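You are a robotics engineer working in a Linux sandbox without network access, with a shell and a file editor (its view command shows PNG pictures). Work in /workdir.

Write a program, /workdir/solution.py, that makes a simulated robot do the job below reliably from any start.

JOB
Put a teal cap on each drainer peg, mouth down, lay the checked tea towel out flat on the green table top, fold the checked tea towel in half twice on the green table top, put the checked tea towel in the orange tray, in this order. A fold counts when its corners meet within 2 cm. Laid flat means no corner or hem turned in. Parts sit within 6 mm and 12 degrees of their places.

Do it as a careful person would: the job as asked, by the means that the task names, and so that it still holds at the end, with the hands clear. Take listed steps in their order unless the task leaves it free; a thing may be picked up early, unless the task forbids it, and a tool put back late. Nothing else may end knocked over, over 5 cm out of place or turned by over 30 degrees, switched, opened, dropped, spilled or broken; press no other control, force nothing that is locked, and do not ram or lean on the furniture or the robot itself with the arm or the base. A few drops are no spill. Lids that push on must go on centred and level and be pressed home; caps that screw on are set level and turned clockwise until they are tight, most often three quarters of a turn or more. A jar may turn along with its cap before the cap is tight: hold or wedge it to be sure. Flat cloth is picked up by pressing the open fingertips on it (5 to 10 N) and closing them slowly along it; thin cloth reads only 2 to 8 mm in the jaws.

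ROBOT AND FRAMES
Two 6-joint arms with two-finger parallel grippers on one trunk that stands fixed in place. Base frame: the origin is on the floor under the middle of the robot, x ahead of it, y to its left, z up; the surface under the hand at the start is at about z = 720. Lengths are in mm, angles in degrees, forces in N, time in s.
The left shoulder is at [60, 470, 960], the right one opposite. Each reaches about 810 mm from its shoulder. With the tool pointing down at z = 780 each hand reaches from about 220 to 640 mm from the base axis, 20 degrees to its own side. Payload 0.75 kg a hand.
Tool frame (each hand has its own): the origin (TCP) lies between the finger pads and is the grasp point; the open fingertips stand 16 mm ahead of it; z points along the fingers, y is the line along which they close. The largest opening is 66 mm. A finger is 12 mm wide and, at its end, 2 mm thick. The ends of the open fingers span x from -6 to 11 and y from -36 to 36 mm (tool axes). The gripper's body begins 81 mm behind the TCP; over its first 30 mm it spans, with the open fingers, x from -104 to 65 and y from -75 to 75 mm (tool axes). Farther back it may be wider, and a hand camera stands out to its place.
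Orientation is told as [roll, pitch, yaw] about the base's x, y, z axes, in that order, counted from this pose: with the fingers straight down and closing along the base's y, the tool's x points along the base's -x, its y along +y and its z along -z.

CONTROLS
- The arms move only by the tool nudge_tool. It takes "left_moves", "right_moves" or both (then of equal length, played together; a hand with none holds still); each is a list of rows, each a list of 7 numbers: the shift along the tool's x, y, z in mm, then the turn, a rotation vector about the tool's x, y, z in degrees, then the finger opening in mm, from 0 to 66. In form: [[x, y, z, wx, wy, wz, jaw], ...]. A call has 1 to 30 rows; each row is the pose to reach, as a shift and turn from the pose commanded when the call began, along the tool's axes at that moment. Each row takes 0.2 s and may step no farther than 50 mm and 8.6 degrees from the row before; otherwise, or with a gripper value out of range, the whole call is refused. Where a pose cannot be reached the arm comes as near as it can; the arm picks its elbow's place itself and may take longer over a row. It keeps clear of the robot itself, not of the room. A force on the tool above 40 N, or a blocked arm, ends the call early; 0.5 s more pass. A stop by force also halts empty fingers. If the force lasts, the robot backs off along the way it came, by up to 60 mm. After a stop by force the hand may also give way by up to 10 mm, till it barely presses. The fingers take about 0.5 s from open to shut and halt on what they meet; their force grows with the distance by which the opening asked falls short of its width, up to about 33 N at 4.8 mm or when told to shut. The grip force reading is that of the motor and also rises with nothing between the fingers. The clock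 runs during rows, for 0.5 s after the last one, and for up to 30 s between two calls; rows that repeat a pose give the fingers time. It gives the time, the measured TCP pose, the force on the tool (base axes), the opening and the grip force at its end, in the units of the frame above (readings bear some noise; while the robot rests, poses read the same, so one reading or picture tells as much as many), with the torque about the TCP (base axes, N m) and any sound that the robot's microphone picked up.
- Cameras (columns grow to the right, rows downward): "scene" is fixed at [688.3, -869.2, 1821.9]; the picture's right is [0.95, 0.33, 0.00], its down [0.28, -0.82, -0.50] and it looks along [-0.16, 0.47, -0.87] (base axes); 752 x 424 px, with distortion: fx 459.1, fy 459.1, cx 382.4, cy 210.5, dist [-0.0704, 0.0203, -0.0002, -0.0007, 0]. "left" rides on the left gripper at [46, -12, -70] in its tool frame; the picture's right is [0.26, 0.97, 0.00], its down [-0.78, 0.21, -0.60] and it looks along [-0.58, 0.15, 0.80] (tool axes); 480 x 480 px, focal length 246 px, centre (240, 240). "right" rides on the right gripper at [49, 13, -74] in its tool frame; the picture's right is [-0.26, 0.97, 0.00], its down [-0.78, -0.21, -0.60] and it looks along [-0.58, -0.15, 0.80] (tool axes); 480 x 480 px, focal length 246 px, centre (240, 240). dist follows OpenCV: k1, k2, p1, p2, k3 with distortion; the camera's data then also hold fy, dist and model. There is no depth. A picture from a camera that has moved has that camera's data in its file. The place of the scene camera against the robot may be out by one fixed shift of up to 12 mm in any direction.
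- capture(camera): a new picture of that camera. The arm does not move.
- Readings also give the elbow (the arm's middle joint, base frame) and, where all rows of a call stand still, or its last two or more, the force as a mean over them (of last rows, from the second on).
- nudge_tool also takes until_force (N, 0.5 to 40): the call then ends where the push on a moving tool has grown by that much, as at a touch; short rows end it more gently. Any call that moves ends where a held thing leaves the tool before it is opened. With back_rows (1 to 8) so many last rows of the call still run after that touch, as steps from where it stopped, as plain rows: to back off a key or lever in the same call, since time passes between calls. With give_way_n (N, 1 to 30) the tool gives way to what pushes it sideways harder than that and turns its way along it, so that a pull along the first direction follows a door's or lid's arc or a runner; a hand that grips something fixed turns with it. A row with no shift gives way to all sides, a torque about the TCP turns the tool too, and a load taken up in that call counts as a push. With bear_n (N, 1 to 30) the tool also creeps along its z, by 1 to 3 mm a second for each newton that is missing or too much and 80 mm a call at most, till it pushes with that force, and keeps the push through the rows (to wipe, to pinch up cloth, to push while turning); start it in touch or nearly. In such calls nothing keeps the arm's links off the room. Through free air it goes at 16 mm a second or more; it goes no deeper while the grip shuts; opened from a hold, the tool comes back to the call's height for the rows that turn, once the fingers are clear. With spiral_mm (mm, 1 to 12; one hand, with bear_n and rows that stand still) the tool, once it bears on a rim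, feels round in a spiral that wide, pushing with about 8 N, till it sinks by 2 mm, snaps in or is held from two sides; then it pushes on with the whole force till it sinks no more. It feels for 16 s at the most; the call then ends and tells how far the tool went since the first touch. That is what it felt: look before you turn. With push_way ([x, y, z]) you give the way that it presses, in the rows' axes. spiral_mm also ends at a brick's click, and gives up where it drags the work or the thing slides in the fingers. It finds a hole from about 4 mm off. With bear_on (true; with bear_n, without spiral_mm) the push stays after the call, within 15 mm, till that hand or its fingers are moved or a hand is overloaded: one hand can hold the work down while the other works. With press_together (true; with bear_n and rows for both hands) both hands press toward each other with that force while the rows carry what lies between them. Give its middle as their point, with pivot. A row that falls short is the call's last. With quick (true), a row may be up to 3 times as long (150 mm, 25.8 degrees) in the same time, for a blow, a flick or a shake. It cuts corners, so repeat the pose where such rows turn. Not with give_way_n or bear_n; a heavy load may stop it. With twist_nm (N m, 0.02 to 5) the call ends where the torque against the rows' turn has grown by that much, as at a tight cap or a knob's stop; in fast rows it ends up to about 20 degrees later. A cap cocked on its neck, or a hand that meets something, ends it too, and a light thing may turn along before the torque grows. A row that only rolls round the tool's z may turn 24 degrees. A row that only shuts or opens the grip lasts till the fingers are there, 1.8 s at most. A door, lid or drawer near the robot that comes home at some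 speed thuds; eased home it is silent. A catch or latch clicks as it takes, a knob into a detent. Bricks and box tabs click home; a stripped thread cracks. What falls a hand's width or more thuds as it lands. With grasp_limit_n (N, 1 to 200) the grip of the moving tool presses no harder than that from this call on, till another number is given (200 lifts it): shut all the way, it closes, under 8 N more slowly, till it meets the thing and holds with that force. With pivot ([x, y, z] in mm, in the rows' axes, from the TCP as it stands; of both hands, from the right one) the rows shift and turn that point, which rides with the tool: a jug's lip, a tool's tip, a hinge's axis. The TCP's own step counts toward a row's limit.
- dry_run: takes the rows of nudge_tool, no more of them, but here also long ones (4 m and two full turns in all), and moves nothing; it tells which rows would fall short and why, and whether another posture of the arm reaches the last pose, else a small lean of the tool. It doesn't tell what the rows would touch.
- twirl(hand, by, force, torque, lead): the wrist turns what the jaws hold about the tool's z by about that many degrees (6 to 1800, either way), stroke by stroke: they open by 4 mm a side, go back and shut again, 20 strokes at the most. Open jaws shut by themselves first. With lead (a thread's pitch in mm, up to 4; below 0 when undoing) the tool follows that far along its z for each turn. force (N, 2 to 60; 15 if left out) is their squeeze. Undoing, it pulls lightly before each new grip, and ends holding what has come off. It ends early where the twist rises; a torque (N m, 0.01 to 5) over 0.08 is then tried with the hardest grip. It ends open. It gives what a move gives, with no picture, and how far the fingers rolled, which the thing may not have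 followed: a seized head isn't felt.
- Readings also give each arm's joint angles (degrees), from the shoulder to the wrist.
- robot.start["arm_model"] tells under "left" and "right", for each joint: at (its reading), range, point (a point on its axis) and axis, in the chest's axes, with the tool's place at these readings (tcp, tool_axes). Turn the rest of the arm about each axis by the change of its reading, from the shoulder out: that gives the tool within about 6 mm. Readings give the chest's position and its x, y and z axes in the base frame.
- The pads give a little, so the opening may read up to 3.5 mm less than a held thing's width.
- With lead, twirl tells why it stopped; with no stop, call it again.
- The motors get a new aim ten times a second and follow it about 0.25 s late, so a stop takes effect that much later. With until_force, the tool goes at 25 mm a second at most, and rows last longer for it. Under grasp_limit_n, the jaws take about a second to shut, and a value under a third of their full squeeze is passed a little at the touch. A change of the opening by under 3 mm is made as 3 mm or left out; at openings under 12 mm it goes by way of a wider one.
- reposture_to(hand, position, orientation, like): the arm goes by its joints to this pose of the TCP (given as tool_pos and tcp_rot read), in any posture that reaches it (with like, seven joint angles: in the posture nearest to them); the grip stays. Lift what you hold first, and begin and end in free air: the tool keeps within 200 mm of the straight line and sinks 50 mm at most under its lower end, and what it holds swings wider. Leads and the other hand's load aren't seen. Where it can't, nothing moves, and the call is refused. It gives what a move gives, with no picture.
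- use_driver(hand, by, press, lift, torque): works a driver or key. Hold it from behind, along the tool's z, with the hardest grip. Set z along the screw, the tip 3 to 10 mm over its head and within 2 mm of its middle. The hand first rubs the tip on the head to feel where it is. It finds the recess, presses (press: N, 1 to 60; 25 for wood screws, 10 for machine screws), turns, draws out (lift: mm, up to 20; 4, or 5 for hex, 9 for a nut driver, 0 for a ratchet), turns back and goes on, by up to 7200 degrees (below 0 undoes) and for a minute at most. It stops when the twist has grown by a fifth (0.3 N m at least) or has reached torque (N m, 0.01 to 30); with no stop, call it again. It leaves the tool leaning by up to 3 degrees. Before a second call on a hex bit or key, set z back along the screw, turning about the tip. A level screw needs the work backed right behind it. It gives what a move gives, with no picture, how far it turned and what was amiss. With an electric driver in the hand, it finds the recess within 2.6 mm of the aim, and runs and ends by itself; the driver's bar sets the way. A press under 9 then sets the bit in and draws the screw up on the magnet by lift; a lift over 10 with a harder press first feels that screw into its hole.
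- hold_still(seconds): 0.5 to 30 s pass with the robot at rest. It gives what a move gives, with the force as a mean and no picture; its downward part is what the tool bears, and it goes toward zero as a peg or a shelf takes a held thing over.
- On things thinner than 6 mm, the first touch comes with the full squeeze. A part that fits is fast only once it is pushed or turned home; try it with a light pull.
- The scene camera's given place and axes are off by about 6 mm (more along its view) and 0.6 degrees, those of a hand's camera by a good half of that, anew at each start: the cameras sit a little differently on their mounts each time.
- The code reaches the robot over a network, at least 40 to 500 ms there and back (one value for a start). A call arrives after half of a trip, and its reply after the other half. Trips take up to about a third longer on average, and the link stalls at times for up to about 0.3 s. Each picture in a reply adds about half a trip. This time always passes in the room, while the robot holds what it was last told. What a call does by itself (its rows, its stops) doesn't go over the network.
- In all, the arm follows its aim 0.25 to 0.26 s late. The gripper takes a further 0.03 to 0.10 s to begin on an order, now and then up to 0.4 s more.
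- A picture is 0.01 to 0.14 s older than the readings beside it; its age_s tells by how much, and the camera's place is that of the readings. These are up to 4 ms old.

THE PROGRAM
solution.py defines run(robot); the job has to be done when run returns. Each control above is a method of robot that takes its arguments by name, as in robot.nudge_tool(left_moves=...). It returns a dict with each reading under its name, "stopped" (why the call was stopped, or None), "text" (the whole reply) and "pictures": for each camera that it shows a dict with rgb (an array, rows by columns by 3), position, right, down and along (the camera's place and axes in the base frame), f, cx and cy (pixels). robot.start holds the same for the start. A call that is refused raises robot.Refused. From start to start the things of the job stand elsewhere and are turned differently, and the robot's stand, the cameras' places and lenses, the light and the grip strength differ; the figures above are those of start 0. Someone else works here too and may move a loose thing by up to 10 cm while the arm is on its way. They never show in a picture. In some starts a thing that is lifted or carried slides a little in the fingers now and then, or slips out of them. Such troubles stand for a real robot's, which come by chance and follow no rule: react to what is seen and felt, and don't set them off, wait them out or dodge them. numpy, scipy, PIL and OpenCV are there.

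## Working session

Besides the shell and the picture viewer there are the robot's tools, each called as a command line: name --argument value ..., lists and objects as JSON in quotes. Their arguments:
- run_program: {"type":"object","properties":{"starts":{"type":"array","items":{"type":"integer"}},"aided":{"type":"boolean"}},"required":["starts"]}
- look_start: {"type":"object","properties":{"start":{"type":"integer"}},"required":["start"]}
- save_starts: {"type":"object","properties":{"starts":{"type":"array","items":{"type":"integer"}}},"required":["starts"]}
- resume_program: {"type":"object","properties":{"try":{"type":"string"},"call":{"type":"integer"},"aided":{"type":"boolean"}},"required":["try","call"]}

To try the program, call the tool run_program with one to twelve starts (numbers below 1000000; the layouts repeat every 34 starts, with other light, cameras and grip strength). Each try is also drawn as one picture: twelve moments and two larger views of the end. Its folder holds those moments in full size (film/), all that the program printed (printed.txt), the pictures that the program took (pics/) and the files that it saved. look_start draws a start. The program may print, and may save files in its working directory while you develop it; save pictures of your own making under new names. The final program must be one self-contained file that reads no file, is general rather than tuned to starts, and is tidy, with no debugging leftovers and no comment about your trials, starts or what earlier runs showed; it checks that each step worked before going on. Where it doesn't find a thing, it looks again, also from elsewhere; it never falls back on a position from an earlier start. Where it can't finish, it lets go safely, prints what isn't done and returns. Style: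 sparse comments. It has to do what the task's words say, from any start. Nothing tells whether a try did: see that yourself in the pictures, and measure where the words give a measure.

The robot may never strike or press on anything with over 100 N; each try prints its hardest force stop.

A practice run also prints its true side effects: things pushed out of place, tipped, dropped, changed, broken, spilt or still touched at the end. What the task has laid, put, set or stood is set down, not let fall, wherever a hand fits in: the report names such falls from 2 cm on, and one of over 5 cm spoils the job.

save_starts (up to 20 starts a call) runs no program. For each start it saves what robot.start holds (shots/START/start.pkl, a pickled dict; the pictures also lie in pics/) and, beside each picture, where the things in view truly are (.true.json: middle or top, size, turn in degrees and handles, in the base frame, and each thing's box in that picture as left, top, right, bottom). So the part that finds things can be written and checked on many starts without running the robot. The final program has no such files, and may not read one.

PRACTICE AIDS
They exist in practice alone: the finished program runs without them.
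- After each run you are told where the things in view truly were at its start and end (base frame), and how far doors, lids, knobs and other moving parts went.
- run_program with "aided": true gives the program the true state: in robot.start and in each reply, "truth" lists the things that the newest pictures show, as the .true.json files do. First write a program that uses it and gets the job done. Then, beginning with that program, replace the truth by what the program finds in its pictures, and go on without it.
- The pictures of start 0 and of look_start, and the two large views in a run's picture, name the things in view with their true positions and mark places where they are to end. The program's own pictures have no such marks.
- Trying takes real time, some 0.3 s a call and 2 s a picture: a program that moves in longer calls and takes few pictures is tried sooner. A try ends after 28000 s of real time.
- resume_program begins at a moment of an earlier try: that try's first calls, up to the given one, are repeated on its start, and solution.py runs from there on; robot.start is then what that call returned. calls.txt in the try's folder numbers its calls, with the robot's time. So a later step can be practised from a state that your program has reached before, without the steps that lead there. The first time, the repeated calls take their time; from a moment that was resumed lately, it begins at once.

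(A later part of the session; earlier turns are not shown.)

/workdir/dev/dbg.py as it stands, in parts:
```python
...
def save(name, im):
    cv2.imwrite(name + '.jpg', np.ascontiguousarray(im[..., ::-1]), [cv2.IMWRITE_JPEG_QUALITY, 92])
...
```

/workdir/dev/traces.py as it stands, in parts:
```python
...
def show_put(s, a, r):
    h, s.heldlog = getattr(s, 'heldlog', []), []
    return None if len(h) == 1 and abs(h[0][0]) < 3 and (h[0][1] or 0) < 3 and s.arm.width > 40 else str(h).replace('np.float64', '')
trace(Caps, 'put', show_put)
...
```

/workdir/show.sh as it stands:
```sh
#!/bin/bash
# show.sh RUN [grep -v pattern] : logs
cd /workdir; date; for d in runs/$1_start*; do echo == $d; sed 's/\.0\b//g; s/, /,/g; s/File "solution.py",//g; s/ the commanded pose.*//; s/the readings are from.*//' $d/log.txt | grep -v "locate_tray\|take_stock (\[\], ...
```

run_program --starts '[1,2,3,4,5,6,7,8,9,10,11,15]' --aided true

```text
start 1: the program ran to its end; ended at 466 s after 246 calls; force stops 0; side effects: none; picture: runs/033_start1/film.png
truly, at the start (base frame, mm): teal bottle cap middle [285.0, -468.0, 734.0], turned -90.0 degrees; teal bottle cap middle [275.0, -409.0, 734.0], turned -40.0 degrees; teal bottle cap middle [285.0, -350.0, 734.0], turned 10.0 degrees; teal bottle cap middle [275.0, -291.0, 734.0], turned 60.0 degrees; teal bottle cap middle [285.0, -232.0, 734.0], turned 110.0 degrees; checked tea towel middle [418.0, 239.0, 720.0], its own corners [[165.0, 168.0, 673.0], [573.0, 13.0, 722.0], [690.0, 307.0, 721.0], [254.0, 462.0, 721.0]], 100% lying open; orange tray top [563.0, -350.0, 724.0], turned 0.0 degrees; cap drainer middle [370.0, -350.0, 746.0], turned 0.0 degrees; draining board middle [328.0, -350.0, 724.0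], turned 0.0 degrees; orange tray middle [563.0, -350.0, 735.0], turned 0.0 degrees; folded yellow t-shirt middle [421.0, -638.0, 751.0], turned -89.0 degrees; folded yellow t-shirt middle [419.0, -635.0, 730.0], turned -91.0 degrees
truly, at the end (base frame, mm): teal bottle cap middle [285.0, -468.0, 734.0], turned -90.0 degrees; teal bottle cap middle [275.0, -409.0, 734.0], turned -40.0 degrees; teal bottle cap middle [285.0, -350.0, 734.0], turned 10.0 degrees; teal bottle cap middle [275.0, -291.0, 734.0], turned 60.0 degrees; teal bottle cap middle [285.0, -232.0, 734.0], turned 110.0 degrees; checked tea towel middle [506.0, 55.0, 722.0], its own corners [[746.0, 110.0, 722.0], [297.0, 147.0, 727.0], [286.0, 150.0, 723.0], [736.0, 108.0, 721.0]], 51% lying open; green table top top [498.0, -150.0, 720.0], turned -90.0 degrees; orange tray top [563.0, -350.0, 724.0], turned 0.0 degrees; cap drainer middle [370.0, -350.0, 746.0], turned 0.0 degrees; draining board middle [328.0, -350.0, 724.0], turned 0.0 degrees; orange tray middle [563.0, -350.0, 735.0], turned 0.0 degrees

start 2: the program ran to its end; ended at 340 s after 209 calls; force stops 0; side effects: none; picture: runs/033_start2/film.png
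truly, at the start (base frame, mm): teal bottle cap middle [285.0, -468.0, 734.0], turned -90.0 degrees; teal bottle cap middle [275.0, -409.0, 734.0], turned -40.0 degrees; teal bottle cap middle [285.0, -350.0, 734.0], turned 10.0 degrees; teal bottle cap middle [275.0, -291.0, 734.0], turned 60.0 degrees; teal bottle cap middle [285.0, -232.0, 734.0], turned 110.0 degrees; checked tea towel middle [403.0, 267.0, 720.0], its own corners [[173.0, 186.0, 658.0], [566.0, 47.0, 722.0], [672.0, 346.0, 721.0], [231.0, 474.0, 698.0]], 100% lying open; green table top top [498.0, -150.0, 720.0], turned -90.0 degrees; orange tray top [563.0, -350.0, 724.0], turned 0.0 degrees; cap drainer middle [370.0, -350.0, 746.0], turned 0.0 degrees; draining board middle [328.0, -350.0, 724.0], turned 0.0 degrees; orange tray middle [563.0, -350.0, 735.0], turned 0.0 degrees; folded yellow t-shirt middle [421.0, -638.0, 751.0], turned -89.0 degrees; folded yellow t-shirt middle [419.0, -635.0, 730.0], turned -91.0 degrees
truly, at the end (base frame, mm): teal bottle cap middle [285.0, -468.0, 734.0], turned -90.0 degrees; teal bottle cap middle [275.0, -409.0, 734.0], turned -40.0 degrees; teal bottle cap middle [285.0, -350.0, 734.0], turned 10.0 degrees; teal bottle cap middle [275.0, -291.0, 734.0], turned 60.0 degrees; teal bottle cap middle [285.0, -232.0, 734.0], turned 110.0 degrees; checked tea towel middle [486.0, 72.0, 723.0], its own corners [[730.0, 113.0, 723.0], [279.0, 164.0, 744.0], [272.0, 174.0, 730.0], [724.0, 108.0, 721.0]], 52% lying open; green table top top [498.0, -150.0, 720.0], turned -90.0 degrees; orange tray top [563.0, -350.0, 724.0], turned 0.0 degrees; cap drainer middle [370.0, -350.0, 746.0], turned 0.0 degrees; draining board middle [328.0, -350.0,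 724.0], turned 0.0 degrees; orange tray middle [563.0, -350.0, 735.0], turned 0.0 degrees

start 3: the program ran to its end; ended at 432 s after 236 calls; force stops 0; side effects: none; picture: runs/033_start3/film.png
truly, at the start (base frame, mm): teal bottle cap middle [285.0, -468.0, 734.0], turned -90.0 degrees; teal bottle cap middle [275.0, -409.0, 734.0], turned -40.0 degrees; teal bottle cap middle [285.0, -350.0, 734.0], turned 10.0 degrees; teal bottle cap middle [275.0, -291.0, 734.0], turned 60.0 degrees; teal bottle cap middle [285.0, -232.0, 734.0], turned 110.0 degrees; checked tea towel middle [449.0, 200.0, 721.0], its own corners [[204.0, 46.0, 721.0], [667.0, 34.0, 722.0], [687.0, 349.0, 721.0], [224.0, 362.0, 721.0]], 100% lying open; green table top top [498.0, -150.0, 720.0], turned -90.0 degrees; orange tray top [563.0, -350.0, 724.0], turned 0.0 degrees; cap drainer middle [370.0, -350.0, 746.0], turned 0.0 degrees; draining board middle [328.0, -350.0, 724.0], turned 0.0 degrees; orange tray middle [563.0, -350.0, 735.0], turned 0.0 degrees; folded yellow t-shirt middle [421.0, -638.0, 751.0], turned -89.0 degrees; folded yellow t-shirt middle [419.0, -635.0, 730.0], turned -91.0 degrees
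truly, at the end (base frame, mm): teal bottle cap middle [285.0, -468.0, 734.0], turned -90.0 degrees; teal bottle cap middle [275.0, -409.0, 734.0], turned -40.0 degrees; teal bottle cap middle [285.0, -350.0, 734.0], turned 10.0 degrees; teal bottle cap middle [275.0, -291.0, 734.0], turned 60.0 degrees; teal bottle cap middle [285.0, -232.0, 734.0], turned 110.0 degrees; checked tea towel middle [483.0, 67.0, 723.0], its own corners [[726.0, 110.0, 721.0], [287.0, 163.0, 724.0], [294.0, 170.0, 721.0], [715.0, 113.0, 721.0]], 51% lying open; green table top top [498.0, -150.0, 720.0], turned -90.0 degrees; orange tray top [563.0, -350.0, 724.0], turned 0.0 degrees; cap drainer middle [370.0, -350.0, 746.0], turned 0.0 degrees; draining board middle [328.0, -350.0, 724.0], turned 0.0 degrees; orange tray middle [563.0, -350.0, 735.0], turned 0.0 degrees

start 4: the program ran to its end; ended at 418 s after 207 calls; force stops 0; side effects: none; picture: runs/033_start4/film.png
truly, at the start (base frame, mm): teal bottle cap middle [285.0, -468.0, 734.0], turned -90.0 degrees; teal bottle cap middle [275.0, -409.0, 734.0], turned -40.0 degrees; teal bottle cap middle [285.0, -350.0, 734.0], turned 10.0 degrees; teal bottle cap middle [275.0, -291.0, 734.0], turned 60.0 degrees; teal bottle cap middle [285.0, -232.0, 734.0], turned 110.0 degrees; checked tea towel middle [380.0, 229.0, 718.0], its own corners [[182.0, 112.0, 643.0], [569.0, 32.0, 722.0], [635.0, 342.0, 721.0], [182.0, 421.0, 712.0]], 97% lying open; green table top top [498.0, -150.0, 720.0], turned -90.0 degrees; orange tray top [563.0, -350.0, 724.0], turned 0.0 degrees; cap drainer middle [370.0, -350.0, 746.0], turned 0.0 degrees; draining board middle [328.0, -350.0, 724.0], turned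 0.0 degrees; orange tray middle [563.0, -350.0, 735.0], turned 0.0 degrees; folded yellow t-shirt middle [421.0, -638.0, 751.0], turned -89.0 degrees; folded yellow t-shirt middle [419.0, -635.0, 730.0], turned -91.0 degrees
truly, at the end (base frame, mm): teal bottle cap middle [285.0, -468.0, 734.0], turned -90.0 degrees; teal bottle cap middle [275.0, -409.0, 734.0], turned -40.0 degrees; teal bottle cap middle [285.0, -350.0, 734.0], turned 10.0 degrees; teal bottle cap middle [275.0, -291.0, 734.0], turned 60.0 degrees; teal bottle cap middle [285.0, -232.0, 734.0], turned 110.0 degrees; checked tea towel middle [560.0, -371.0, 729.0], its own corners [[483.0, -258.0, 727.0], [481.0, -272.0, 728.0], [476.0, -269.0, 730.0], [484.0, -263.0, 725.0]], 27% lying open; green table top top [498.0, -150.0, 720.0], turned -90.0 degrees; orange tray top [563.0, -350.0, 724.0], turned 0.0 degrees; cap drainer middle [370.0, -350.0, 746.0], turned 0.0 degrees; draining board middle [328.0, -350.0, 724.0], turned 0.0 degrees; folded yellow t-shirt middle [421.0, -638.0, 751.0], turned -89.0 degrees; folded yellow t-shirt middle [419.0, -635.0, 730.0], turned -91.0 degrees; orange tray middle [563.0, -350.0, 735.0], turned 0.0 degrees

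start 5: the program ran to its end; ended at 433 s after 203 calls; force stops 0; side effects: none; picture: runs/033_start5/film.png
truly, at the start (base frame, mm): teal bottle cap middle [335.0, -518.0, 734.0], turned -90.0 degrees; teal bottle cap middle [325.0, -459.0, 734.0], turned -40.0 degrees; teal bottle cap middle [335.0, -400.0, 734.0], turned 10.0 degrees; teal bottle cap middle [325.0, -341.0, 734.0], turned 60.0 degrees; teal bottle cap middle [335.0, -282.0, 734.0], turned 110.0 degrees; checked tea towel middle [502.0, 169.0, 721.0], its own corners [[249.0, 29.0, 721.0], [710.0, -9.0, 722.0], [748.0, 305.0, 721.0], [286.0, 343.0, 721.0]], 100% lying open; green table top top [548.0, -200.0, 720.0], turned -90.0 degrees; orange tray top [613.0, -400.0, 724.0], turned 0.0 degrees; cap drainer middle [420.0, -400.0, 746.0], turned 0.0 degrees; draining board middle [378.0, -400.0, 724.0], turned 0.0 degrees; folded yellow t-shirt middle [471.0, -688.0, 751.0], turned -89.0 degrees; folded yellow t-shirt middle [469.0, -685.0, 730.0], turned -91.0 degrees; orange tray middle [613.0, -400.0, 735.0], turned 0.0 degrees
truly, at the end (base frame, mm): teal bottle cap middle [335.0, -518.0, 734.0], turned -90.0 degrees; teal bottle cap middle [325.0, -459.0, 734.0], turned -40.0 degrees; teal bottle cap middle [335.0, -400.0, 734.0], turned 10.0 degrees; teal bottle cap middle [325.0, -341.0, 734.0], turned 60.0 degrees; teal bottle cap middle [335.0, -282.0, 734.0], turned 110.0 degrees; checked tea towel middle [608.0, -432.0, 729.0], its own corners [[530.0, -334.0, 726.0], [541.0, -317.0, 727.0], [530.0, -316.0, 737.0], [531.0, -340.0, 725.0]], 26% lying open; green table top top [548.0, -200.0, 720.0], turned -90.0 degrees; orange tray top [613.0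, -400.0, 724.0], turned 0.0 degrees; draining board middle [378.0, -400.0, 724.0], turned 0.0 degrees; cap drainer middle [420.0, -400.0, 746.0], turned 0.0 degrees; orange tray middle [613.0, -400.0, 735.0], turned 0.0 degrees; folded yellow t-shirt middle [471.0, -688.0, 751.0], turned -89.0 degrees; folded yellow t-shirt middle [469.0, -685.0, 730.0], turned -91.0 degrees; door lever middle [189.0, 722.0, 1021.0], turned to -0.0 degrees (shut 0.0, open 40.0)
truly, parts that move: door lever turns from 0 (shut) to 40 (open) degrees: -0 at the start, -0 to -0 on the way, -0 at the end

start 6: the program ran to its end; ended at 406 s after 229 calls; force stops 0; side effects: none; picture: runs/033_start6/film.png
truly, at the start (base frame, mm): teal bottle cap middle [335.0, -518.0, 734.0], turned -90.0 degrees; teal bottle cap middle [325.0, -459.0, 734.0], turned -40.0 degrees; teal bottle cap middle [335.0, -400.0, 734.0], turned 10.0 degrees; teal bottle cap middle [325.0, -341.0, 734.0], turned 60.0 degrees; teal bottle cap middle [335.0, -282.0, 734.0], turned 110.0 degrees; checked tea towel middle [449.0, 215.0, 719.0], its own corners [[224.0, 144.0, 651.0], [604.0, -11.0, 722.0], [721.0, 284.0, 721.0], [285.0, 425.0, 694.0]], 100% lying open; orange tray top [613.0, -400.0, 724.0], turned 0.0 degrees; cap drainer middle [420.0, -400.0, 746.0], turned 0.0 degrees; draining board middle [378.0, -400.0, 724.0], turned 0.0 degrees; folded yellow t-shirt middle [471.0, -688.0, 751.0], turned -89.0 degrees; folded yellow t-shirt middle [469.0, -685.0, 730.0], turned -91.0 degrees; orange tray middle [613.0, -400.0, 735.0], turned 0.0 degrees
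truly, at the end (base frame, mm): teal bottle cap middle [335.0, -518.0, 734.0], turned -90.0 degrees; teal bottle cap middle [325.0, -459.0, 734.0], turned -40.0 degrees; teal bottle cap middle [335.0, -400.0, 734.0], turned 10.0 degrees; teal bottle cap middle [325.0, -341.0, 734.0], turned 60.0 degrees; teal bottle cap middle [335.0, -282.0, 734.0], turned 110.0 degrees; checked tea towel middle [489.0, 7.0, 723.0], its own corners [[732.0, 57.0, 721.0], [340.0, -11.0, 731.0], [268.0, 106.0, 733.0], [720.0, 58.0, 721.0]], 52% lying open; green table top top [548.0, -200.0, 720.0], turned -90.0 degrees; orange tray top [613.0, -400.0, 724.0], turned 0.0 degrees; draining board middle [378.0, -400.0, 724.0], turned 0.0 degrees; cap drainer middle [420.0, -400.0, 746.0], turned 0.0 degrees; orange tray middle [613.0, -400.0, 735.0], turned 0.0 degrees

start 7: the program ran to its end; ended at 445 s after 245 calls; force stops 0; side effects: none; picture: runs/033_start7/film.png
truly, at the start (base frame, mm): teal bottle cap middle [285.0, -468.0, 734.0], turned -90.0 degrees; teal bottle cap middle [275.0, -409.0, 734.0], turned -40.0 degrees; teal bottle cap middle [285.0, -350.0, 734.0], turned 10.0 degrees; teal bottle cap middle [275.0, -291.0, 734.0], turned 60.0 degrees; teal bottle cap middle [285.0, -232.0, 734.0], turned 110.0 degrees; checked tea towel middle [381.0, 223.0, 718.0], its own corners [[182.0, 94.0, 650.0], [579.0, 36.0, 722.0], [630.0, 348.0, 721.0], [179.0, 406.0, 704.0]], 98% lying open; green table top top [498.0, -150.0, 720.0], turned -90.0 degrees; orange tray top [563.0, -350.0, 724.0], turned 0.0 degrees; cap drainer middle [370.0, -350.0, 746.0], turned 0.0 degrees; draining board middle [328.0, -350.0, 724.0], turned 0.0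 degrees; folded yellow t-shirt middle [421.0, -638.0, 751.0], turned -89.0 degrees; orange tray middle [563.0, -350.0, 735.0], turned 0.0 degrees; folded yellow t-shirt middle [419.0, -635.0, 730.0], turned -91.0 degrees
truly, at the end (base frame, mm): teal bottle cap middle [285.0, -468.0, 734.0], turned -90.0 degrees; teal bottle cap middle [275.0, -409.0, 734.0], turned -40.0 degrees; teal bottle cap middle [285.0, -350.0, 734.0], turned 10.0 degrees; teal bottle cap middle [275.0, -291.0, 734.0], turned 60.0 degrees; teal bottle cap middle [285.0, -232.0, 734.0], turned 110.0 degrees; checked tea towel middle [493.0, 59.0, 722.0], its own corners [[732.0, 119.0, 723.0], [287.0, 147.0, 731.0], [273.0, 147.0, 721.0], [727.0, 113.0, 721.0]], 52% lying open; green table top top [498.0, -150.0, 720.0], turned -90.0 degrees; orange tray top [563.0, -350.0, 724.0], turned 0.0 degrees; cap drainer middle [370.0, -350.0, 746.0], turned 0.0 degrees; draining board middle [328.0, -350.0, 724.0], turned 0.0 degrees; orange tray middle [563.0, -350.0, 735.0], turned 0.0 degrees

start 8: the program ran to its end; ended at 451 s after 227 calls; force stops 0; side effects: none; picture: runs/033_start8/film.png
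truly, at the start (base frame, mm): teal bottle cap middle [285.0, -468.0, 734.0], turned -90.0 degrees; teal bottle cap middle [275.0, -409.0, 734.0], turned -40.0 degrees; teal bottle cap middle [285.0, -350.0, 734.0], turned 10.0 degrees; teal bottle cap middle [275.0, -291.0, 734.0], turned 60.0 degrees; teal bottle cap middle [285.0, -232.0, 734.0], turned 110.0 degrees; checked tea towel middle [459.0, 216.0, 721.0], its own corners [[205.0, 77.0, 721.0], [666.0, 37.0, 722.0], [705.0, 351.0, 721.0], [244.0, 391.0, 721.0]], 100% lying open; green table top top [498.0, -150.0, 720.0], turned -90.0 degrees; orange tray top [563.0, -350.0, 724.0], turned 0.0 degrees; cap drainer middle [370.0, -350.0, 746.0], turned 0.0 degrees; draining board middle [328.0, -350.0, 724.0], turned 0.0 degrees; orange tray middle [563.0, -350.0, 735.0], turned 0.0 degrees; folded yellow t-shirt middle [421.0, -638.0, 751.0], turned -89.0 degrees; folded yellow t-shirt middle [419.0, -635.0, 730.0], turned -91.0 degrees
truly, at the end (base frame, mm): teal bottle cap middle [285.0, -468.0, 734.0], turned -90.0 degrees; teal bottle cap middle [275.0, -409.0, 734.0], turned -40.0 degrees; teal bottle cap middle [285.0, -350.0, 734.0], turned 10.0 degrees; teal bottle cap middle [275.0, -291.0, 734.0], turned 60.0 degrees; teal bottle cap middle [285.0, -232.0, 734.0], turned 110.0 degrees; checked tea towel middle [558.0, -373.0, 728.0], its own corners [[482.0, -259.0, 727.0], [485.0, -269.0, 728.0], [473.0, -270.0, 729.0], [483.0, -265.0, 725.0]], 27% lying open; green table top top [498.0, -150.0, 720.0], turned -90.0 degrees; orange tray top [563.0, -350.0, 724.0], turned 0.0 degrees; cap drainer middle [370.0, -350.0, 746.0], turned 0.0 degrees; draining board middle [328.0, -350.0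, 724.0], turned 0.0 degrees; folded yellow t-shirt middle [421.0, -638.0, 751.0], turned -89.0 degrees; folded yellow t-shirt middle [419.0, -635.0, 730.0], turned -91.0 degrees; orange tray middle [563.0, -350.0, 735.0], turned 0.0 degrees

start 9: the program ran to its end; ended at 333 s after 186 calls; force stops 0; side effects: none; picture: runs/033_start9/film.png
truly, at the start (base frame, mm): teal bottle cap middle [285.0, -468.0, 734.0], turned -90.0 degrees; teal bottle cap middle [275.0, -409.0, 734.0], turned -40.0 degrees; teal bottle cap middle [285.0, -350.0, 734.0], turned 10.0 degrees; teal bottle cap middle [275.0, -291.0, 734.0], turned 60.0 degrees; teal bottle cap middle [285.0, -232.0, 734.0], turned 110.0 degrees; checked tea towel middle [445.0, 199.0, 721.0], its own corners [[191.0, 60.0, 721.0], [652.0, 20.0, 722.0], [691.0, 334.0, 721.0], [230.0, 374.0, 721.0]], 100% lying open; green table top top [498.0, -150.0, 720.0], turned -90.0 degrees; orange tray top [563.0, -350.0, 724.0], turned 0.0 degrees; cap drainer middle [370.0, -350.0, 746.0], turned 0.0 degrees; draining board middle [328.0, -350.0, 724.0], turned 0.0 degrees; orange tray middle [563.0, -350.0, 735.0], turned 0.0 degrees; folded yellow t-shirt middle [421.0, -638.0, 751.0], turned -89.0 degrees; folded yellow t-shirt middle [419.0, -635.0, 730.0], turned -91.0 degrees
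truly, at the end (base frame, mm): teal bottle cap middle [285.0, -468.0, 734.0], turned -90.0 degrees; teal bottle cap middle [275.0, -409.0, 734.0], turned -40.0 degrees; teal bottle cap middle [285.0, -350.0, 734.0], turned 10.0 degrees; teal bottle cap middle [275.0, -291.0, 734.0], turned 60.0 degrees; teal bottle cap middle [285.0, -232.0, 734.0], turned 110.0 degrees; checked tea towel middle [557.0, -375.0, 729.0], its own corners [[473.0, -275.0, 725.0], [478.0, -274.0, 727.0], [481.0, -257.0, 729.0], [473.0, -284.0, 725.0]], 27% lying open; green table top top [498.0, -150.0, 720.0], turned -90.0 degrees; orange tray top [563.0, -350.0, 724.0], turned 0.0 degrees; cap drainer middle [370.0, -350.0, 746.0], turned 0.0 degrees; draining board middle [328.0, -350.0, 724.0], turned 0.0 degrees; folded yellow t-shirt middle [421.0, -638.0, 751.0], turned -89.0 degrees; folded yellow t-shirt middle [419.0, -635.0, 730.0], turned -91.0 degrees; orange tray middle [563.0, -350.0, 735.0], turned 0.0 degrees

start 10: the program ran to its end; ended at 373 s after 230 calls; force stops 0; side effects: none; picture: runs/033_start10/film.png
truly, at the start (base frame, mm): teal bottle cap middle [335.0, -518.0, 734.0], turned -90.0 degrees; teal bottle cap middle [325.0, -459.0, 734.0], turned -40.0 degrees; teal bottle cap middle [335.0, -400.0, 734.0], turned 10.0 degrees; teal bottle cap middle [325.0, -341.0, 734.0], turned 60.0 degrees; teal bottle cap middle [335.0, -282.0, 734.0], turned 110.0 degrees; checked tea towel middle [441.0, 204.0, 719.0], its own corners [[227.0, 19.0, 700.0], [678.0, 68.0, 722.0], [656.0, 384.0, 721.0], [234.0, 333.0, 673.0]], 100% lying open; green table top top [548.0, -200.0, 720.0], turned -90.0 degrees; orange tray top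 [613.0, -400.0, 724.0], turned 0.0 degrees; cap drainer middle [420.0, -400.0, 746.0], turned 0.0 degrees; draining board middle [378.0, -400.0, 724.0], turned 0.0 degrees; folded yellow t-shirt middle [471.0, -688.0, 751.0], turned -89.0 degrees; orange tray middle [613.0, -400.0, 735.0], turned 0.0 degrees; folded yellow t-shirt middle [469.0, -685.0, 730.0], turned -91.0 degrees
truly, at the end (base frame, mm): teal bottle cap middle [335.0, -518.0, 734.0], turned -90.0 degrees; teal bottle cap middle [325.0, -459.0, 734.0], turned -40.0 degrees; teal bottle cap middle [335.0, -400.0, 734.0], turned 10.0 degrees; teal bottle cap middle [325.0, -341.0, 734.0], turned 60.0 degrees; teal bottle cap middle [335.0, -282.0, 734.0], turned 110.0 degrees; checked tea towel middle [487.0, 7.0, 723.0], its own corners [[718.0, 81.0, 723.0], [284.0, 78.0, 737.0], [281.0, 98.0, 722.0], [711.0, 76.0, 721.0]], 51% lying open; green table top top [548.0, -200.0, 720.0], turned -90.0 degrees; orange tray top [613.0, -400.0, 724.0], turned 0.0 degrees; draining board middle [378.0, -400.0, 724.0], turned 0.0 degrees; cap drainer middle [420.0, -400.0, 746.0], turned 0.0 degrees; orange tray middle [613.0, -400.0, 735.0], turned 0.0 degrees

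start 11: the program ran to its end; ended at 395 s after 189 calls; force stops 0; side effects: none; picture: runs/033_start11/film.png
truly, at the start (base frame, mm): teal bottle cap middle [335.0, -518.0, 734.0], turned -90.0 degrees; teal bottle cap middle [325.0, -459.0, 734.0], turned -40.0 degrees; teal bottle cap middle [335.0, -400.0, 734.0], turned 10.0 degrees; teal bottle cap middle [325.0, -341.0, 734.0], turned 60.0 degrees; teal bottle cap middle [335.0, -282.0, 734.0], turned 110.0 degrees; checked tea towel middle [497.0, 168.0, 721.0], its own corners [[245.0, 26.0, 721.0], [706.0, -8.0, 722.0], [741.0, 306.0, 721.0], [280.0, 340.0, 721.0]], 100% lying open; green table top top [548.0, -200.0, 720.0], turned -90.0 degrees; orange tray top [613.0, -400.0, 724.0], turned 0.0 degrees; draining board middle [378.0, -400.0, 724.0], turned 0.0 degrees; cap drainer middle [420.0, -400.0, 746.0], turned 0.0 degrees; folded yellow t-shirt middle [471.0, -688.0, 751.0], turned -89.0 degrees
truly, at the end (base frame, mm): teal bottle cap middle [335.0, -518.0, 734.0], turned -90.0 degrees; teal bottle cap middle [325.0, -459.0, 734.0], turned -40.0 degrees; teal bottle cap middle [335.0, -400.0, 734.0], turned 10.0 degrees; teal bottle cap middle [325.0, -341.0, 734.0], turned 60.0 degrees; teal bottle cap middle [335.0, -282.0, 734.0], turned 110.0 degrees; checked tea towel middle [606.0, -432.0, 729.0], its own corners [[529.0, -317.0, 727.0], [518.0, -342.0, 727.0], [523.0, -336.0, 734.0], [531.0, -323.0, 725.0]], 26% lying open; green table top top [548.0, -200.0, 720.0], turned -90.0 degrees; orange tray top [613.0, -400.0, 724.0], turned 0.0 degrees; draining board middle [378.0, -400.0, 724.0], turned 0.0 degrees; cap drainer middle [420.0, -400.0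, 746.0], turned 0.0 degrees; orange tray middle [613.0, -400.0, 735.0], turned 0.0 degrees; folded yellow t-shirt middle [471.0, -688.0, 751.0], turned -89.0 degrees; folded yellow t-shirt middle [469.0, -685.0, 730.0], turned -91.0 degrees

start 15: the program ran to its end; ended at 438 s after 227 calls; force stops 0; side effects: none; picture: runs/033_start15/film.png
truly, at the start (base frame, mm): teal bottle cap middle [285.0, -468.0, 734.0], turned -90.0 degrees; teal bottle cap middle [275.0, -409.0, 734.0], turned -40.0 degrees; teal bottle cap middle [285.0, -350.0, 734.0], turned 10.0 degrees; teal bottle cap middle [275.0, -291.0, 734.0], turned 60.0 degrees; teal bottle cap middle [285.0, -232.0, 734.0], turned 110.0 degrees; checked tea towel middle [468.0, 193.0, 721.0], its own corners [[240.0, 15.0, 721.0], [701.0, 50.0, 722.0], [689.0, 366.0, 721.0], [228.0, 331.0, 721.0]], 100% lying open; green table top top [498.0, -150.0, 720.0], turned -90.0 degrees; orange tray top [563.0, -350.0, 724.0], turned 0.0 degrees; cap drainer middle [370.0, -350.0, 746.0], turned 0.0 degrees; draining board middle [328.0, -350.0, 724.0], turned 0.0 degrees; folded yellow t-shirt middle [421.0, -638.0, 751.0], turned -89.0 degrees; folded yellow t-shirt middle [419.0, -635.0, 730.0], turned -91.0 degrees; orange tray middle [563.0, -350.0, 735.0], turned 0.0 degrees
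truly, at the end (base frame, mm): teal bottle cap middle [285.0, -468.0, 734.0], turned -90.0 degrees; teal bottle cap middle [275.0, -409.0, 734.0], turned -40.0 degrees; teal bottle cap middle [285.0, -350.0, 734.0], turned 10.0 degrees; teal bottle cap middle [275.0, -291.0, 734.0], turned 60.0 degrees; teal bottle cap middle [285.0, -232.0, 734.0], turned 110.0 degrees; checked tea towel middle [488.0, 60.0, 722.0], its own corners [[723.0, 118.0, 722.0], [278.0, 151.0, 724.0], [270.0, 156.0, 721.0], [722.0, 110.0, 721.0]], 51% lying open; green table top top [498.0, -150.0, 720.0], turned -90.0 degrees; orange tray top [563.0, -350.0, 724.0], turned 0.0 degrees; draining board middle [328.0, -350.0, 724.0], turned 0.0 degrees; cap drainer middle [370.0, -350.0, 746.0], turned 0.0 degrees; orange tray middle [563.0, -350.0, 735.0], turned 0.0 degrees
```

```bash
cd /workdir && ./show.sh 033 "hover\|floor\|clamp\|pinch\|  f \|inspect flat\|inspect strip\|smooth\|held thing\|far \|  up \|  pre " | sed 's/np.float64//g' | cut -c1-150
```

```text
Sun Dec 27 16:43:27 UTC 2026
== runs/033_start1
VARIANT {}
  TRY 0 near [1,1] bend [14,-154] [15,0] [284,115]
    shut [[18,2,2,13,6.5]] lean 4 end [3,-50] raised [[50,-30],[48,-19]] [43 52] 2.8
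    freed [[1,-9],[38,1]] [ 9 10]
    one [[-1,-2],[19,-7]] tip [35,-18] z [ 6 27] 1.9
    lifted [ 7 52]
  TRY 1 near [1,-2] bend [5,-146] [14,-1] [284,117]
    shut [[-4,2,3,13,5.9]] lean 6 end [4,-50] raised [[20,-3],[35,-27]] [ 9 36] 1.6
    freed [[16,6],[51,5]] [ 9 18]
    one [[-3,2],[17,-4]] tip [32,-16] z [ 9 25] 1.9
    lifted [ 8 50]
  TRY 2 near [2,-1] bend [1,-153] [15,-3] [283,137]
    shut [[16,2,3,10,2.8]] lean 15 end [1,-35] raised [[19,2],[52,-21]] [ 5 45] 2.8
    freed [[17,3],[37,3]] [6 8]
    one [[5,3],[19,-6]] tip [33,-16] z [ 7 25] 1.9
    lifted [ 2 50]
TROUBLE no scoop
== runs/033_start10
VARIANT {'force': 5,'w0': 44,'lift': 18}
  TRY 0 near [0,0] bend [7,-152] [12,0] [282,77]
    shut [[17,1,2,8,2.9]] lean 2 end [-1,-50] raised [[49,-34],[55,-23]] [51 57] 2.7
    freed [[6,-4],[67,-54]] [ 7 40]
    one [[-27,-10],[29,-49]] tip [32,-18] z [ 8 42] 0
    lifted [7 9]
  TRY 1 near [nan nan] bend [nan nan] [8,-4] [nan nan]
    shut [[21,4,2,8,2.5]] lean 2 end [7,-50] raised [[22,5],[54,-7]] [ 9 33] 2.5
    freed [[21,6],[52,-4]] [8 4]
    one [[12,4],[29,-12]] tip [33,-17] z [ 8 18] 1.6
    lifted [ 8 41]
  TRY 2 near [0,-1] bend [nan nan] [22,-11] [266,79]
    shut [[5,3,2,10,3.8]] lean 2 end [-4,-35] raised [[52,-18],[58,-28]] [52 43] 3.6
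    freed [[29,11],[25,-17]] [ 5 16]
    one [[17,11],[22,-22]] tip [33,-18] z [ 7 29] 1.9
    lifted [ 3 50]
TROUBLE no scoop
== runs/033_start11
VARIANT {'outer': 7,'w0': 42,'lift': 18,'e': 26,'next': [{'outer': -7,'w0': 48},{'b': 35,'lift': 22}]}
  TRY 0 near [3,1] bend [7,-151] [13,2] [279,73]
    shut [[3,0,1,9,3.6]] lean 2 end [0,-50] raised [[43,-27],[40,-31]] [54 60] 3.6
    freed [[40,6],[33,3]] [9 7]
    one [[14,0],[17,-2]] tip [33,-19] z [29 34] 2.5
    lifted [52 57]
    crease [32,5] 1.8
    down [[-22,-5],[-31,-2],[-10,-3],[0,-2]] [27 29  1  2] [[1,0,1,-1,2.5],[0,0,1,-2,1.8]]
    LAID [[-24,28],[-33,32],[-17,24],[-7,26]] [11  3  1  2]
154 inspect at [516,80,4] [[13,-2,-2],[-12,6,-1],[-3,1,7],[3,-4,-3]] open 0.27 top 24 max 26
168 inspect at [493,118,4] [[7,12,-2],[-9,-11,-1],[-3,-3,6],[6,2,-3]] open 0.26 top 31 max 28
END 395 at [525,-330,8] [[4,12,-1],[-7,-12,-1],[-2,-6,6],[6,6,-3]] open 0.26 top 33 max 27
== runs/033_start15
VARIANT {'b': 25,'lift': 16,'lean': 42,'e': 36}
  TRY 0 near [1,1] bend [1,-149] [14,4] [290,125]
    shut [[15,3,3,12,7.6]] lean 13 end [-3,-25] raised [[2,-5],[40,-3]] [ 1 21] 2.7
    freed [[-2,3],[33,9]] [1 2]
    one [[-19,5],[7,7]] tip [32,-18] z [1 9] 1.9
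    lifted [ 1 32]
  TRY 1 near [1,2] bend [-4,-140] [18,4] [271,135]
    shut [[4,0,2,12,7]] lean 15 end [-3,-25] raised [[56,-9],[55,-12]] [27 30] 3
    freed [[33,7],[26,1]] [ 6 15]
    one [[1,6],[10,5]] tip [34,-16] z [ 1 13] 1.6
    lifted [ 1 35]
  TRY 2 near [0,1] bend [-4,-149] [13,-2] [271,151]
    shut [[15,2,2,11,4.1]] lean 17 end [-2,-35] raised [[57,-8],[58,-13]] [38 32] 3.8
    freed [[44,4],[41,4]] [13 12]
    one [[4,3],[12,-1]] tip [35,-19] z [ 1 20] 1.9
    lifted [ 1 44]
TROUBLE no scoop
== runs/033_start2
VARIANT {'outer': 7,'w0': 50,'next': [{'outer': -7,'w0': 48},{'b': 35,'lift': 22}]}
  TRY 0 near [3,1] bend [2,-155] [15,0] [287,133]
    shut [[15,4,5,11,2.4]] lean 10 end [0,-50] raised [[7,0],[39,-20]] [ 1 34] 2.4
    freed [[6,1],[64,-4]] [1 3]
    one [[-2,0],[15,-14]] tip [33,-20] z [ 1 21] 2
    lifted [ 1 45]
  TRY 1 near [4,1] bend [-4,-158] [16,-8] [293,152]
    shut [[2,0,5,9,4]] lean 14 end [0,-50] raised [[26,-13],[51,-42]] [30 57] 3.6
    freed [[-3,-11],[17,-10]] [ 1 27]
    one [[-8,-5],[7,-8]] tip [33,-18] z [ 1 20] 1.8
    lifted [ 1 44]
  TRY 2 near [4,2] bend [-3,-157] [12,-5] [291,165]
    shut [[14,4,6,14,4]] lean 21 end [-2,-35] raised [[30,-16],[48,-24]] [23 55] 3.4
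    freed [[6,-10],[17,-8]] [ 1 19]
    one [[-9,-13],[-9,-23]] tip [33,-16] z [ 1 25] 0
    lifted [ 1 25]
TROUBLE no scoop
== runs/033_start3
VARIANT {'b': 35}
  TRY 0 near [0,1] bend [1,-157] [12,0] [288,130]
    shut [[15,2,3,13,2.9]] lean 12 end [-1,-35] raised [[46,-16],[52,-39]] [31 51] 2.9
    freed [[0,-5],[14,-7]] [ 3 18]
    one [[-7,-4],[6,-9]] tip [35,-18] z [ 1 22] 1.9
    lifted [ 2 45]
  TRY 1 near [1,-1] bend [-2,-153] [10,-2] [282,129]
    shut [[1,3,3,13,9.3]] lean 13 end [0,-35] raised [[43,4],[59,-18]] [16 28] 8.3
    freed [[34,9],[35,0]] [6 7]
    one [[24,10],[20,-2]] tip [34,-17] z [ 4 25] 1.9
    lifted [ 4 51]
  TRY 2 near [2,8] bend [-28,-157] [2,8] [308,153]
    shut [[13,5,4,14,4.5]] lean 21 end [-9,-35] raised [[45,-12],[56,-6]] [22 31] 4.5
    freed [[9,-8],[15,4]] [5 3]
    one [[-22,-13],[-11,1]] tip [35,-17] z [3 1] 1.6
    lifted [16  1]
TROUBLE no scoop
== runs/033_start4
VARIANT {'b': 65,'lift': 20}
  TRY 0 near [2,1] bend [5,-155] [14,0] [287,136]
    shut [[14,0,2,10,3.4]] lean 5 end [1,-65] raised [[18,-51],[25,-33]] [44 49] 3.2
    freed [[0,-9],[10,-13]] [ 2 17]
    one [[16,3],[5,-7]] tip [33,-18] z [ 5 21] 2.5
    lifted [32 44]
    crease [32,6] 2
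    down [[-4,-3],[-22,-4],[-11,-2],[-2,0]] [16 19  1  3] [[-2,-1,2,5,2.8],[-1,1,-3,-6,2]]
    LAID [[-4,34],[-16,31],[-10,29],[-1,32]] [8 4 1 3]
172 inspect at [514,143,4] [[7,0,-1],[-8,1,0],[4,2,4],[-2,-2,-3]] open 0.26 top 25 max 15
185 inspect at [458,182,4] [[2,7,-1],[-2,-7,0],[-4,3,5],[4,-3,-3]] open 0.26 top 28 max 15
END 417.6 at [481,-266,8] [[2,8,0],[0,-6,0],[-5,-4,2],[3,2,-2]] open 0.27 top 32 max 14
== runs/033_start5
VARIANT {'outer': 7,'b': 35,'w0': 44,'next': [{'outer': -7,'w0': 48},{'b': 50,'lift': 22}]}
  TRY 0 near [-1,1] bend [3,-157] [12,0] [282,79]
    shut [[14,3,-1,12,3.7]] lean 2 end [-1,-35] raised [[57,-15],[46,-18]] [42 38] 3.4
    freed [[39,11],[31,-1]] [5 3]
    one [[-8,-8],[-4,-16]] tip [33,-17] z [4 7] 2.4
    lifted [26 31]
    crease [32,-6] 2
    down [[0,-33],[-3,-20],[-9,-3],[-1,0]] [ 6 10  1  3] [[-1,-2,1,6,3],[1,0,0,0,2]]
    LAID [[19,32],[8,36],[-5,46],[1,50]] [10  4  1  3]
168 inspect at [512,111,4] [[-4,9,-2],[2,-5,0],[13,-10,6],[-11,5,-4]] open 0.26 top 44 max 30
172 change 258.75
181 inspect at [505,125,5] [[-8,-2,-3],[6,1,-1],[8,12,7],[-6,-10,-4]] open 0.26 top 34 max 28
END 432.6 at [533,-327,9] [[-3,-7,-3],[8,10,-2],[-3,11,8],[-2,-13,-4]] open 0.26 top 36 max 27
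== runs/033_start6
VARIANT {'lift': 24,'e': 34}
  TRY 0 near [1,-2] bend [6,-149] [13,1] [282,77]
    shut [[2,1,2,13,2.7]] lean 2 end [1,-50] raised [[29,-32],[27,-31]] [50 58] 2.7
    freed [[7,2],[63,-104]] [ 8 14]
    one [[4,5],[64,-105]] tip [34,-18] z [10  5] 2
    lifted [35  4]
  TRY 1 near [0,-8] bend [-2,-134] [65,-108] [280,74]
    shut [[18,8,2,15,2.3]] lean 2 end [3,-50] raised [[18,16],[85,-83]] [34 28] 2
    freed [[-1,16],[71,-87]] [ 8 20]
    one [[-12,13],[71,-86]] tip [34,-19] z [ 7 15] 0
    lifted [ 7 15]
  TRY 2 near [0,-5] bend [nan nan] [82,-107] [274,97]
    shut [[16,1,2,10,3.1]] lean 4 end [0,-35] raised [[61,-13],[88,-100]] [55  3] 2.7
    freed [[18,11],[86,-102]] [15  5]
    one [[-5,-7],[79,-109]] tip [33,-18] z [17  7] 0
    lifted [17  7]
TROUBLE no scoop
== runs/033_start7
VARIANT {'w0': 40,'b': 45}
  TRY 0 near [-1,0] bend [8,-153] [14,1] [278,128]
    shut [[-2,3,5,12,6.3]] lean 7 end [0,-45] raised [[6,3],[38,-18]] [ 1 43] 1.8
    freed [[9,5],[62,-49]] [ 1 36]
    one [[-7,1],[19,-5]] tip [32,-19] z [ 1 26] 1.8
    lifted [ 1 50]
  TRY 1 near [-1,0] bend [0,-154] [18,-1] [271,131]
    shut [[13,8,3,14,1.8]] lean 10 end [2,-45] raised [[14,-12],[92,-34]] [ 1 46] 1.8
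    freed [[11,0],[23,-7]] [ 1 18]
    one [[3,8],[11,2]] tip [34,-16] z [ 1 13] 0
    lifted [ 1 13]
  TRY 2 near [-2,1] bend [-2,-153] [8,-6] [272,140]
    shut [[15,5,4,11,3]] lean 14 end [0,-35] raised [[53,-1],[56,-20]] [24 51] 3
    freed [[24,11],[32,2]] [ 1 19]
    one [[2,6],[23,0]] tip [35,-15] z [ 1 27] 1.8
    lifted [ 1 52]
TROUBLE no scoop
== runs/033_start8
VARIANT {'outer': 7,'b': 65,'w0': 50,'lift': 22,'next': [{'outer': -7,'w0': 48},{'b': 35,'lift': 22}]}
  TRY 0 near [-3,-1] bend [3,-155] [13,-1] [283,136]
    shut [[18,4,4,9,2.6]] lean 6 end [1,-65] raised [[8,-10],[37,-33]] [ 1 38] 2.6
    freed [[8,-3],[32,-3]] [1 2]
    one [[5,1],[22,-3]] tip [32,-16] z [ 1 24] 2
    lifted [ 1 49]
  TRY 1 near [-3,-2] bend [2,-150] [13,-1] [285,141]
    shut [[18,4,4,12,2.9]] lean 7 end [4,-65] raised [[30,-26],[41,-32]] [54 64] 2.9
    freed [[13,6],[23,0]] [ 3 10]
    one [[7,3],[17,-1]] tip [33,-19] z [21 28] 2.6
    lifted [42 53]
    crease [32,2] 2
    down [[-2,-11],[-14,-9],[-13,-3],[-2,1]] [30 26  1  2] [[-2,-2,3,6,2.9],[-3,2,1,2,2]]
    LAID [[7,-16],[-1,-21],[-3,-18],[8,-16]] [5 4 1 2]
192 inspect at [522,92,3] [[6,1,-1],[-4,-2,1],[4,1,2],[-6,1,-2]] open 0.26 top 33 max 11
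205 inspect at [466,184,3] [[0,5,-1],[2,-4,1],[-4,3,3],[0,-5,-2]] open 0.26 top 27 max 10
END 451.2 at [481,-266,7] [[1,7,0],[4,-3,1],[-8,-4,2],[2,1,-2]] open 0.27 top 33 max 14
== runs/033_start9
VARIANT {'lean0': 20,'lift': 20}
  TRY 0 near [-1,1] bend [8,-155] [14,0] [283,134]
    shut [[15,4,3,14,3]] lean 20 end [1,-50] raised [[46,-25],[64,-37]] [48 64] 3
    freed [[16,2],[67,-60]] [ 1 53]
    one [[-9,-8],[5,-8]] tip [32,-17] z [14 25] 2.5
    lifted [38 50]
    crease [32,1] 1.9
    down [[11,-16],[-10,-4],[-11,1],[0,0]] [ 5 16  1  1] [[0,-1,1,-3,2.5],[1,0,1,4,1.9]]
    LAID [[13,9],[-6,20],[-15,24],[-3,25]] [1 3 1 1]
150 inspect at [501,128,2] [[0,6,0],[-3,0,2],[15,-12,0],[-12,6,0]] open 0.27 top 45 max 32
154 change 285.75
164 inspect at [452,172,2] [[-4,0,-1],[0,-3,1],[12,13,1],[-6,-11,-1]] open 0.27 top 32 max 30
END 333.1 at [476,-272,6] [[-3,-2,-2],[2,-2,0],[5,16,2],[-3,-12,-2]] open 0.27 top 34 max 28
```

```bash
cd /workdir && python3 - <<'E'
from PIL import Image
S=[1,3,4,5,9,11,6]
im=Image.new('RGB',(6*240,240*len(S)))
for k,s in enumerate(S):
    a=Image.open('runs/033_start%d/strip.jpg'%s); im.paste(a.crop((0,0,6*240,240)),(0,240*k))
im.save('v/m.png')
E
```

```text
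(no output)
```

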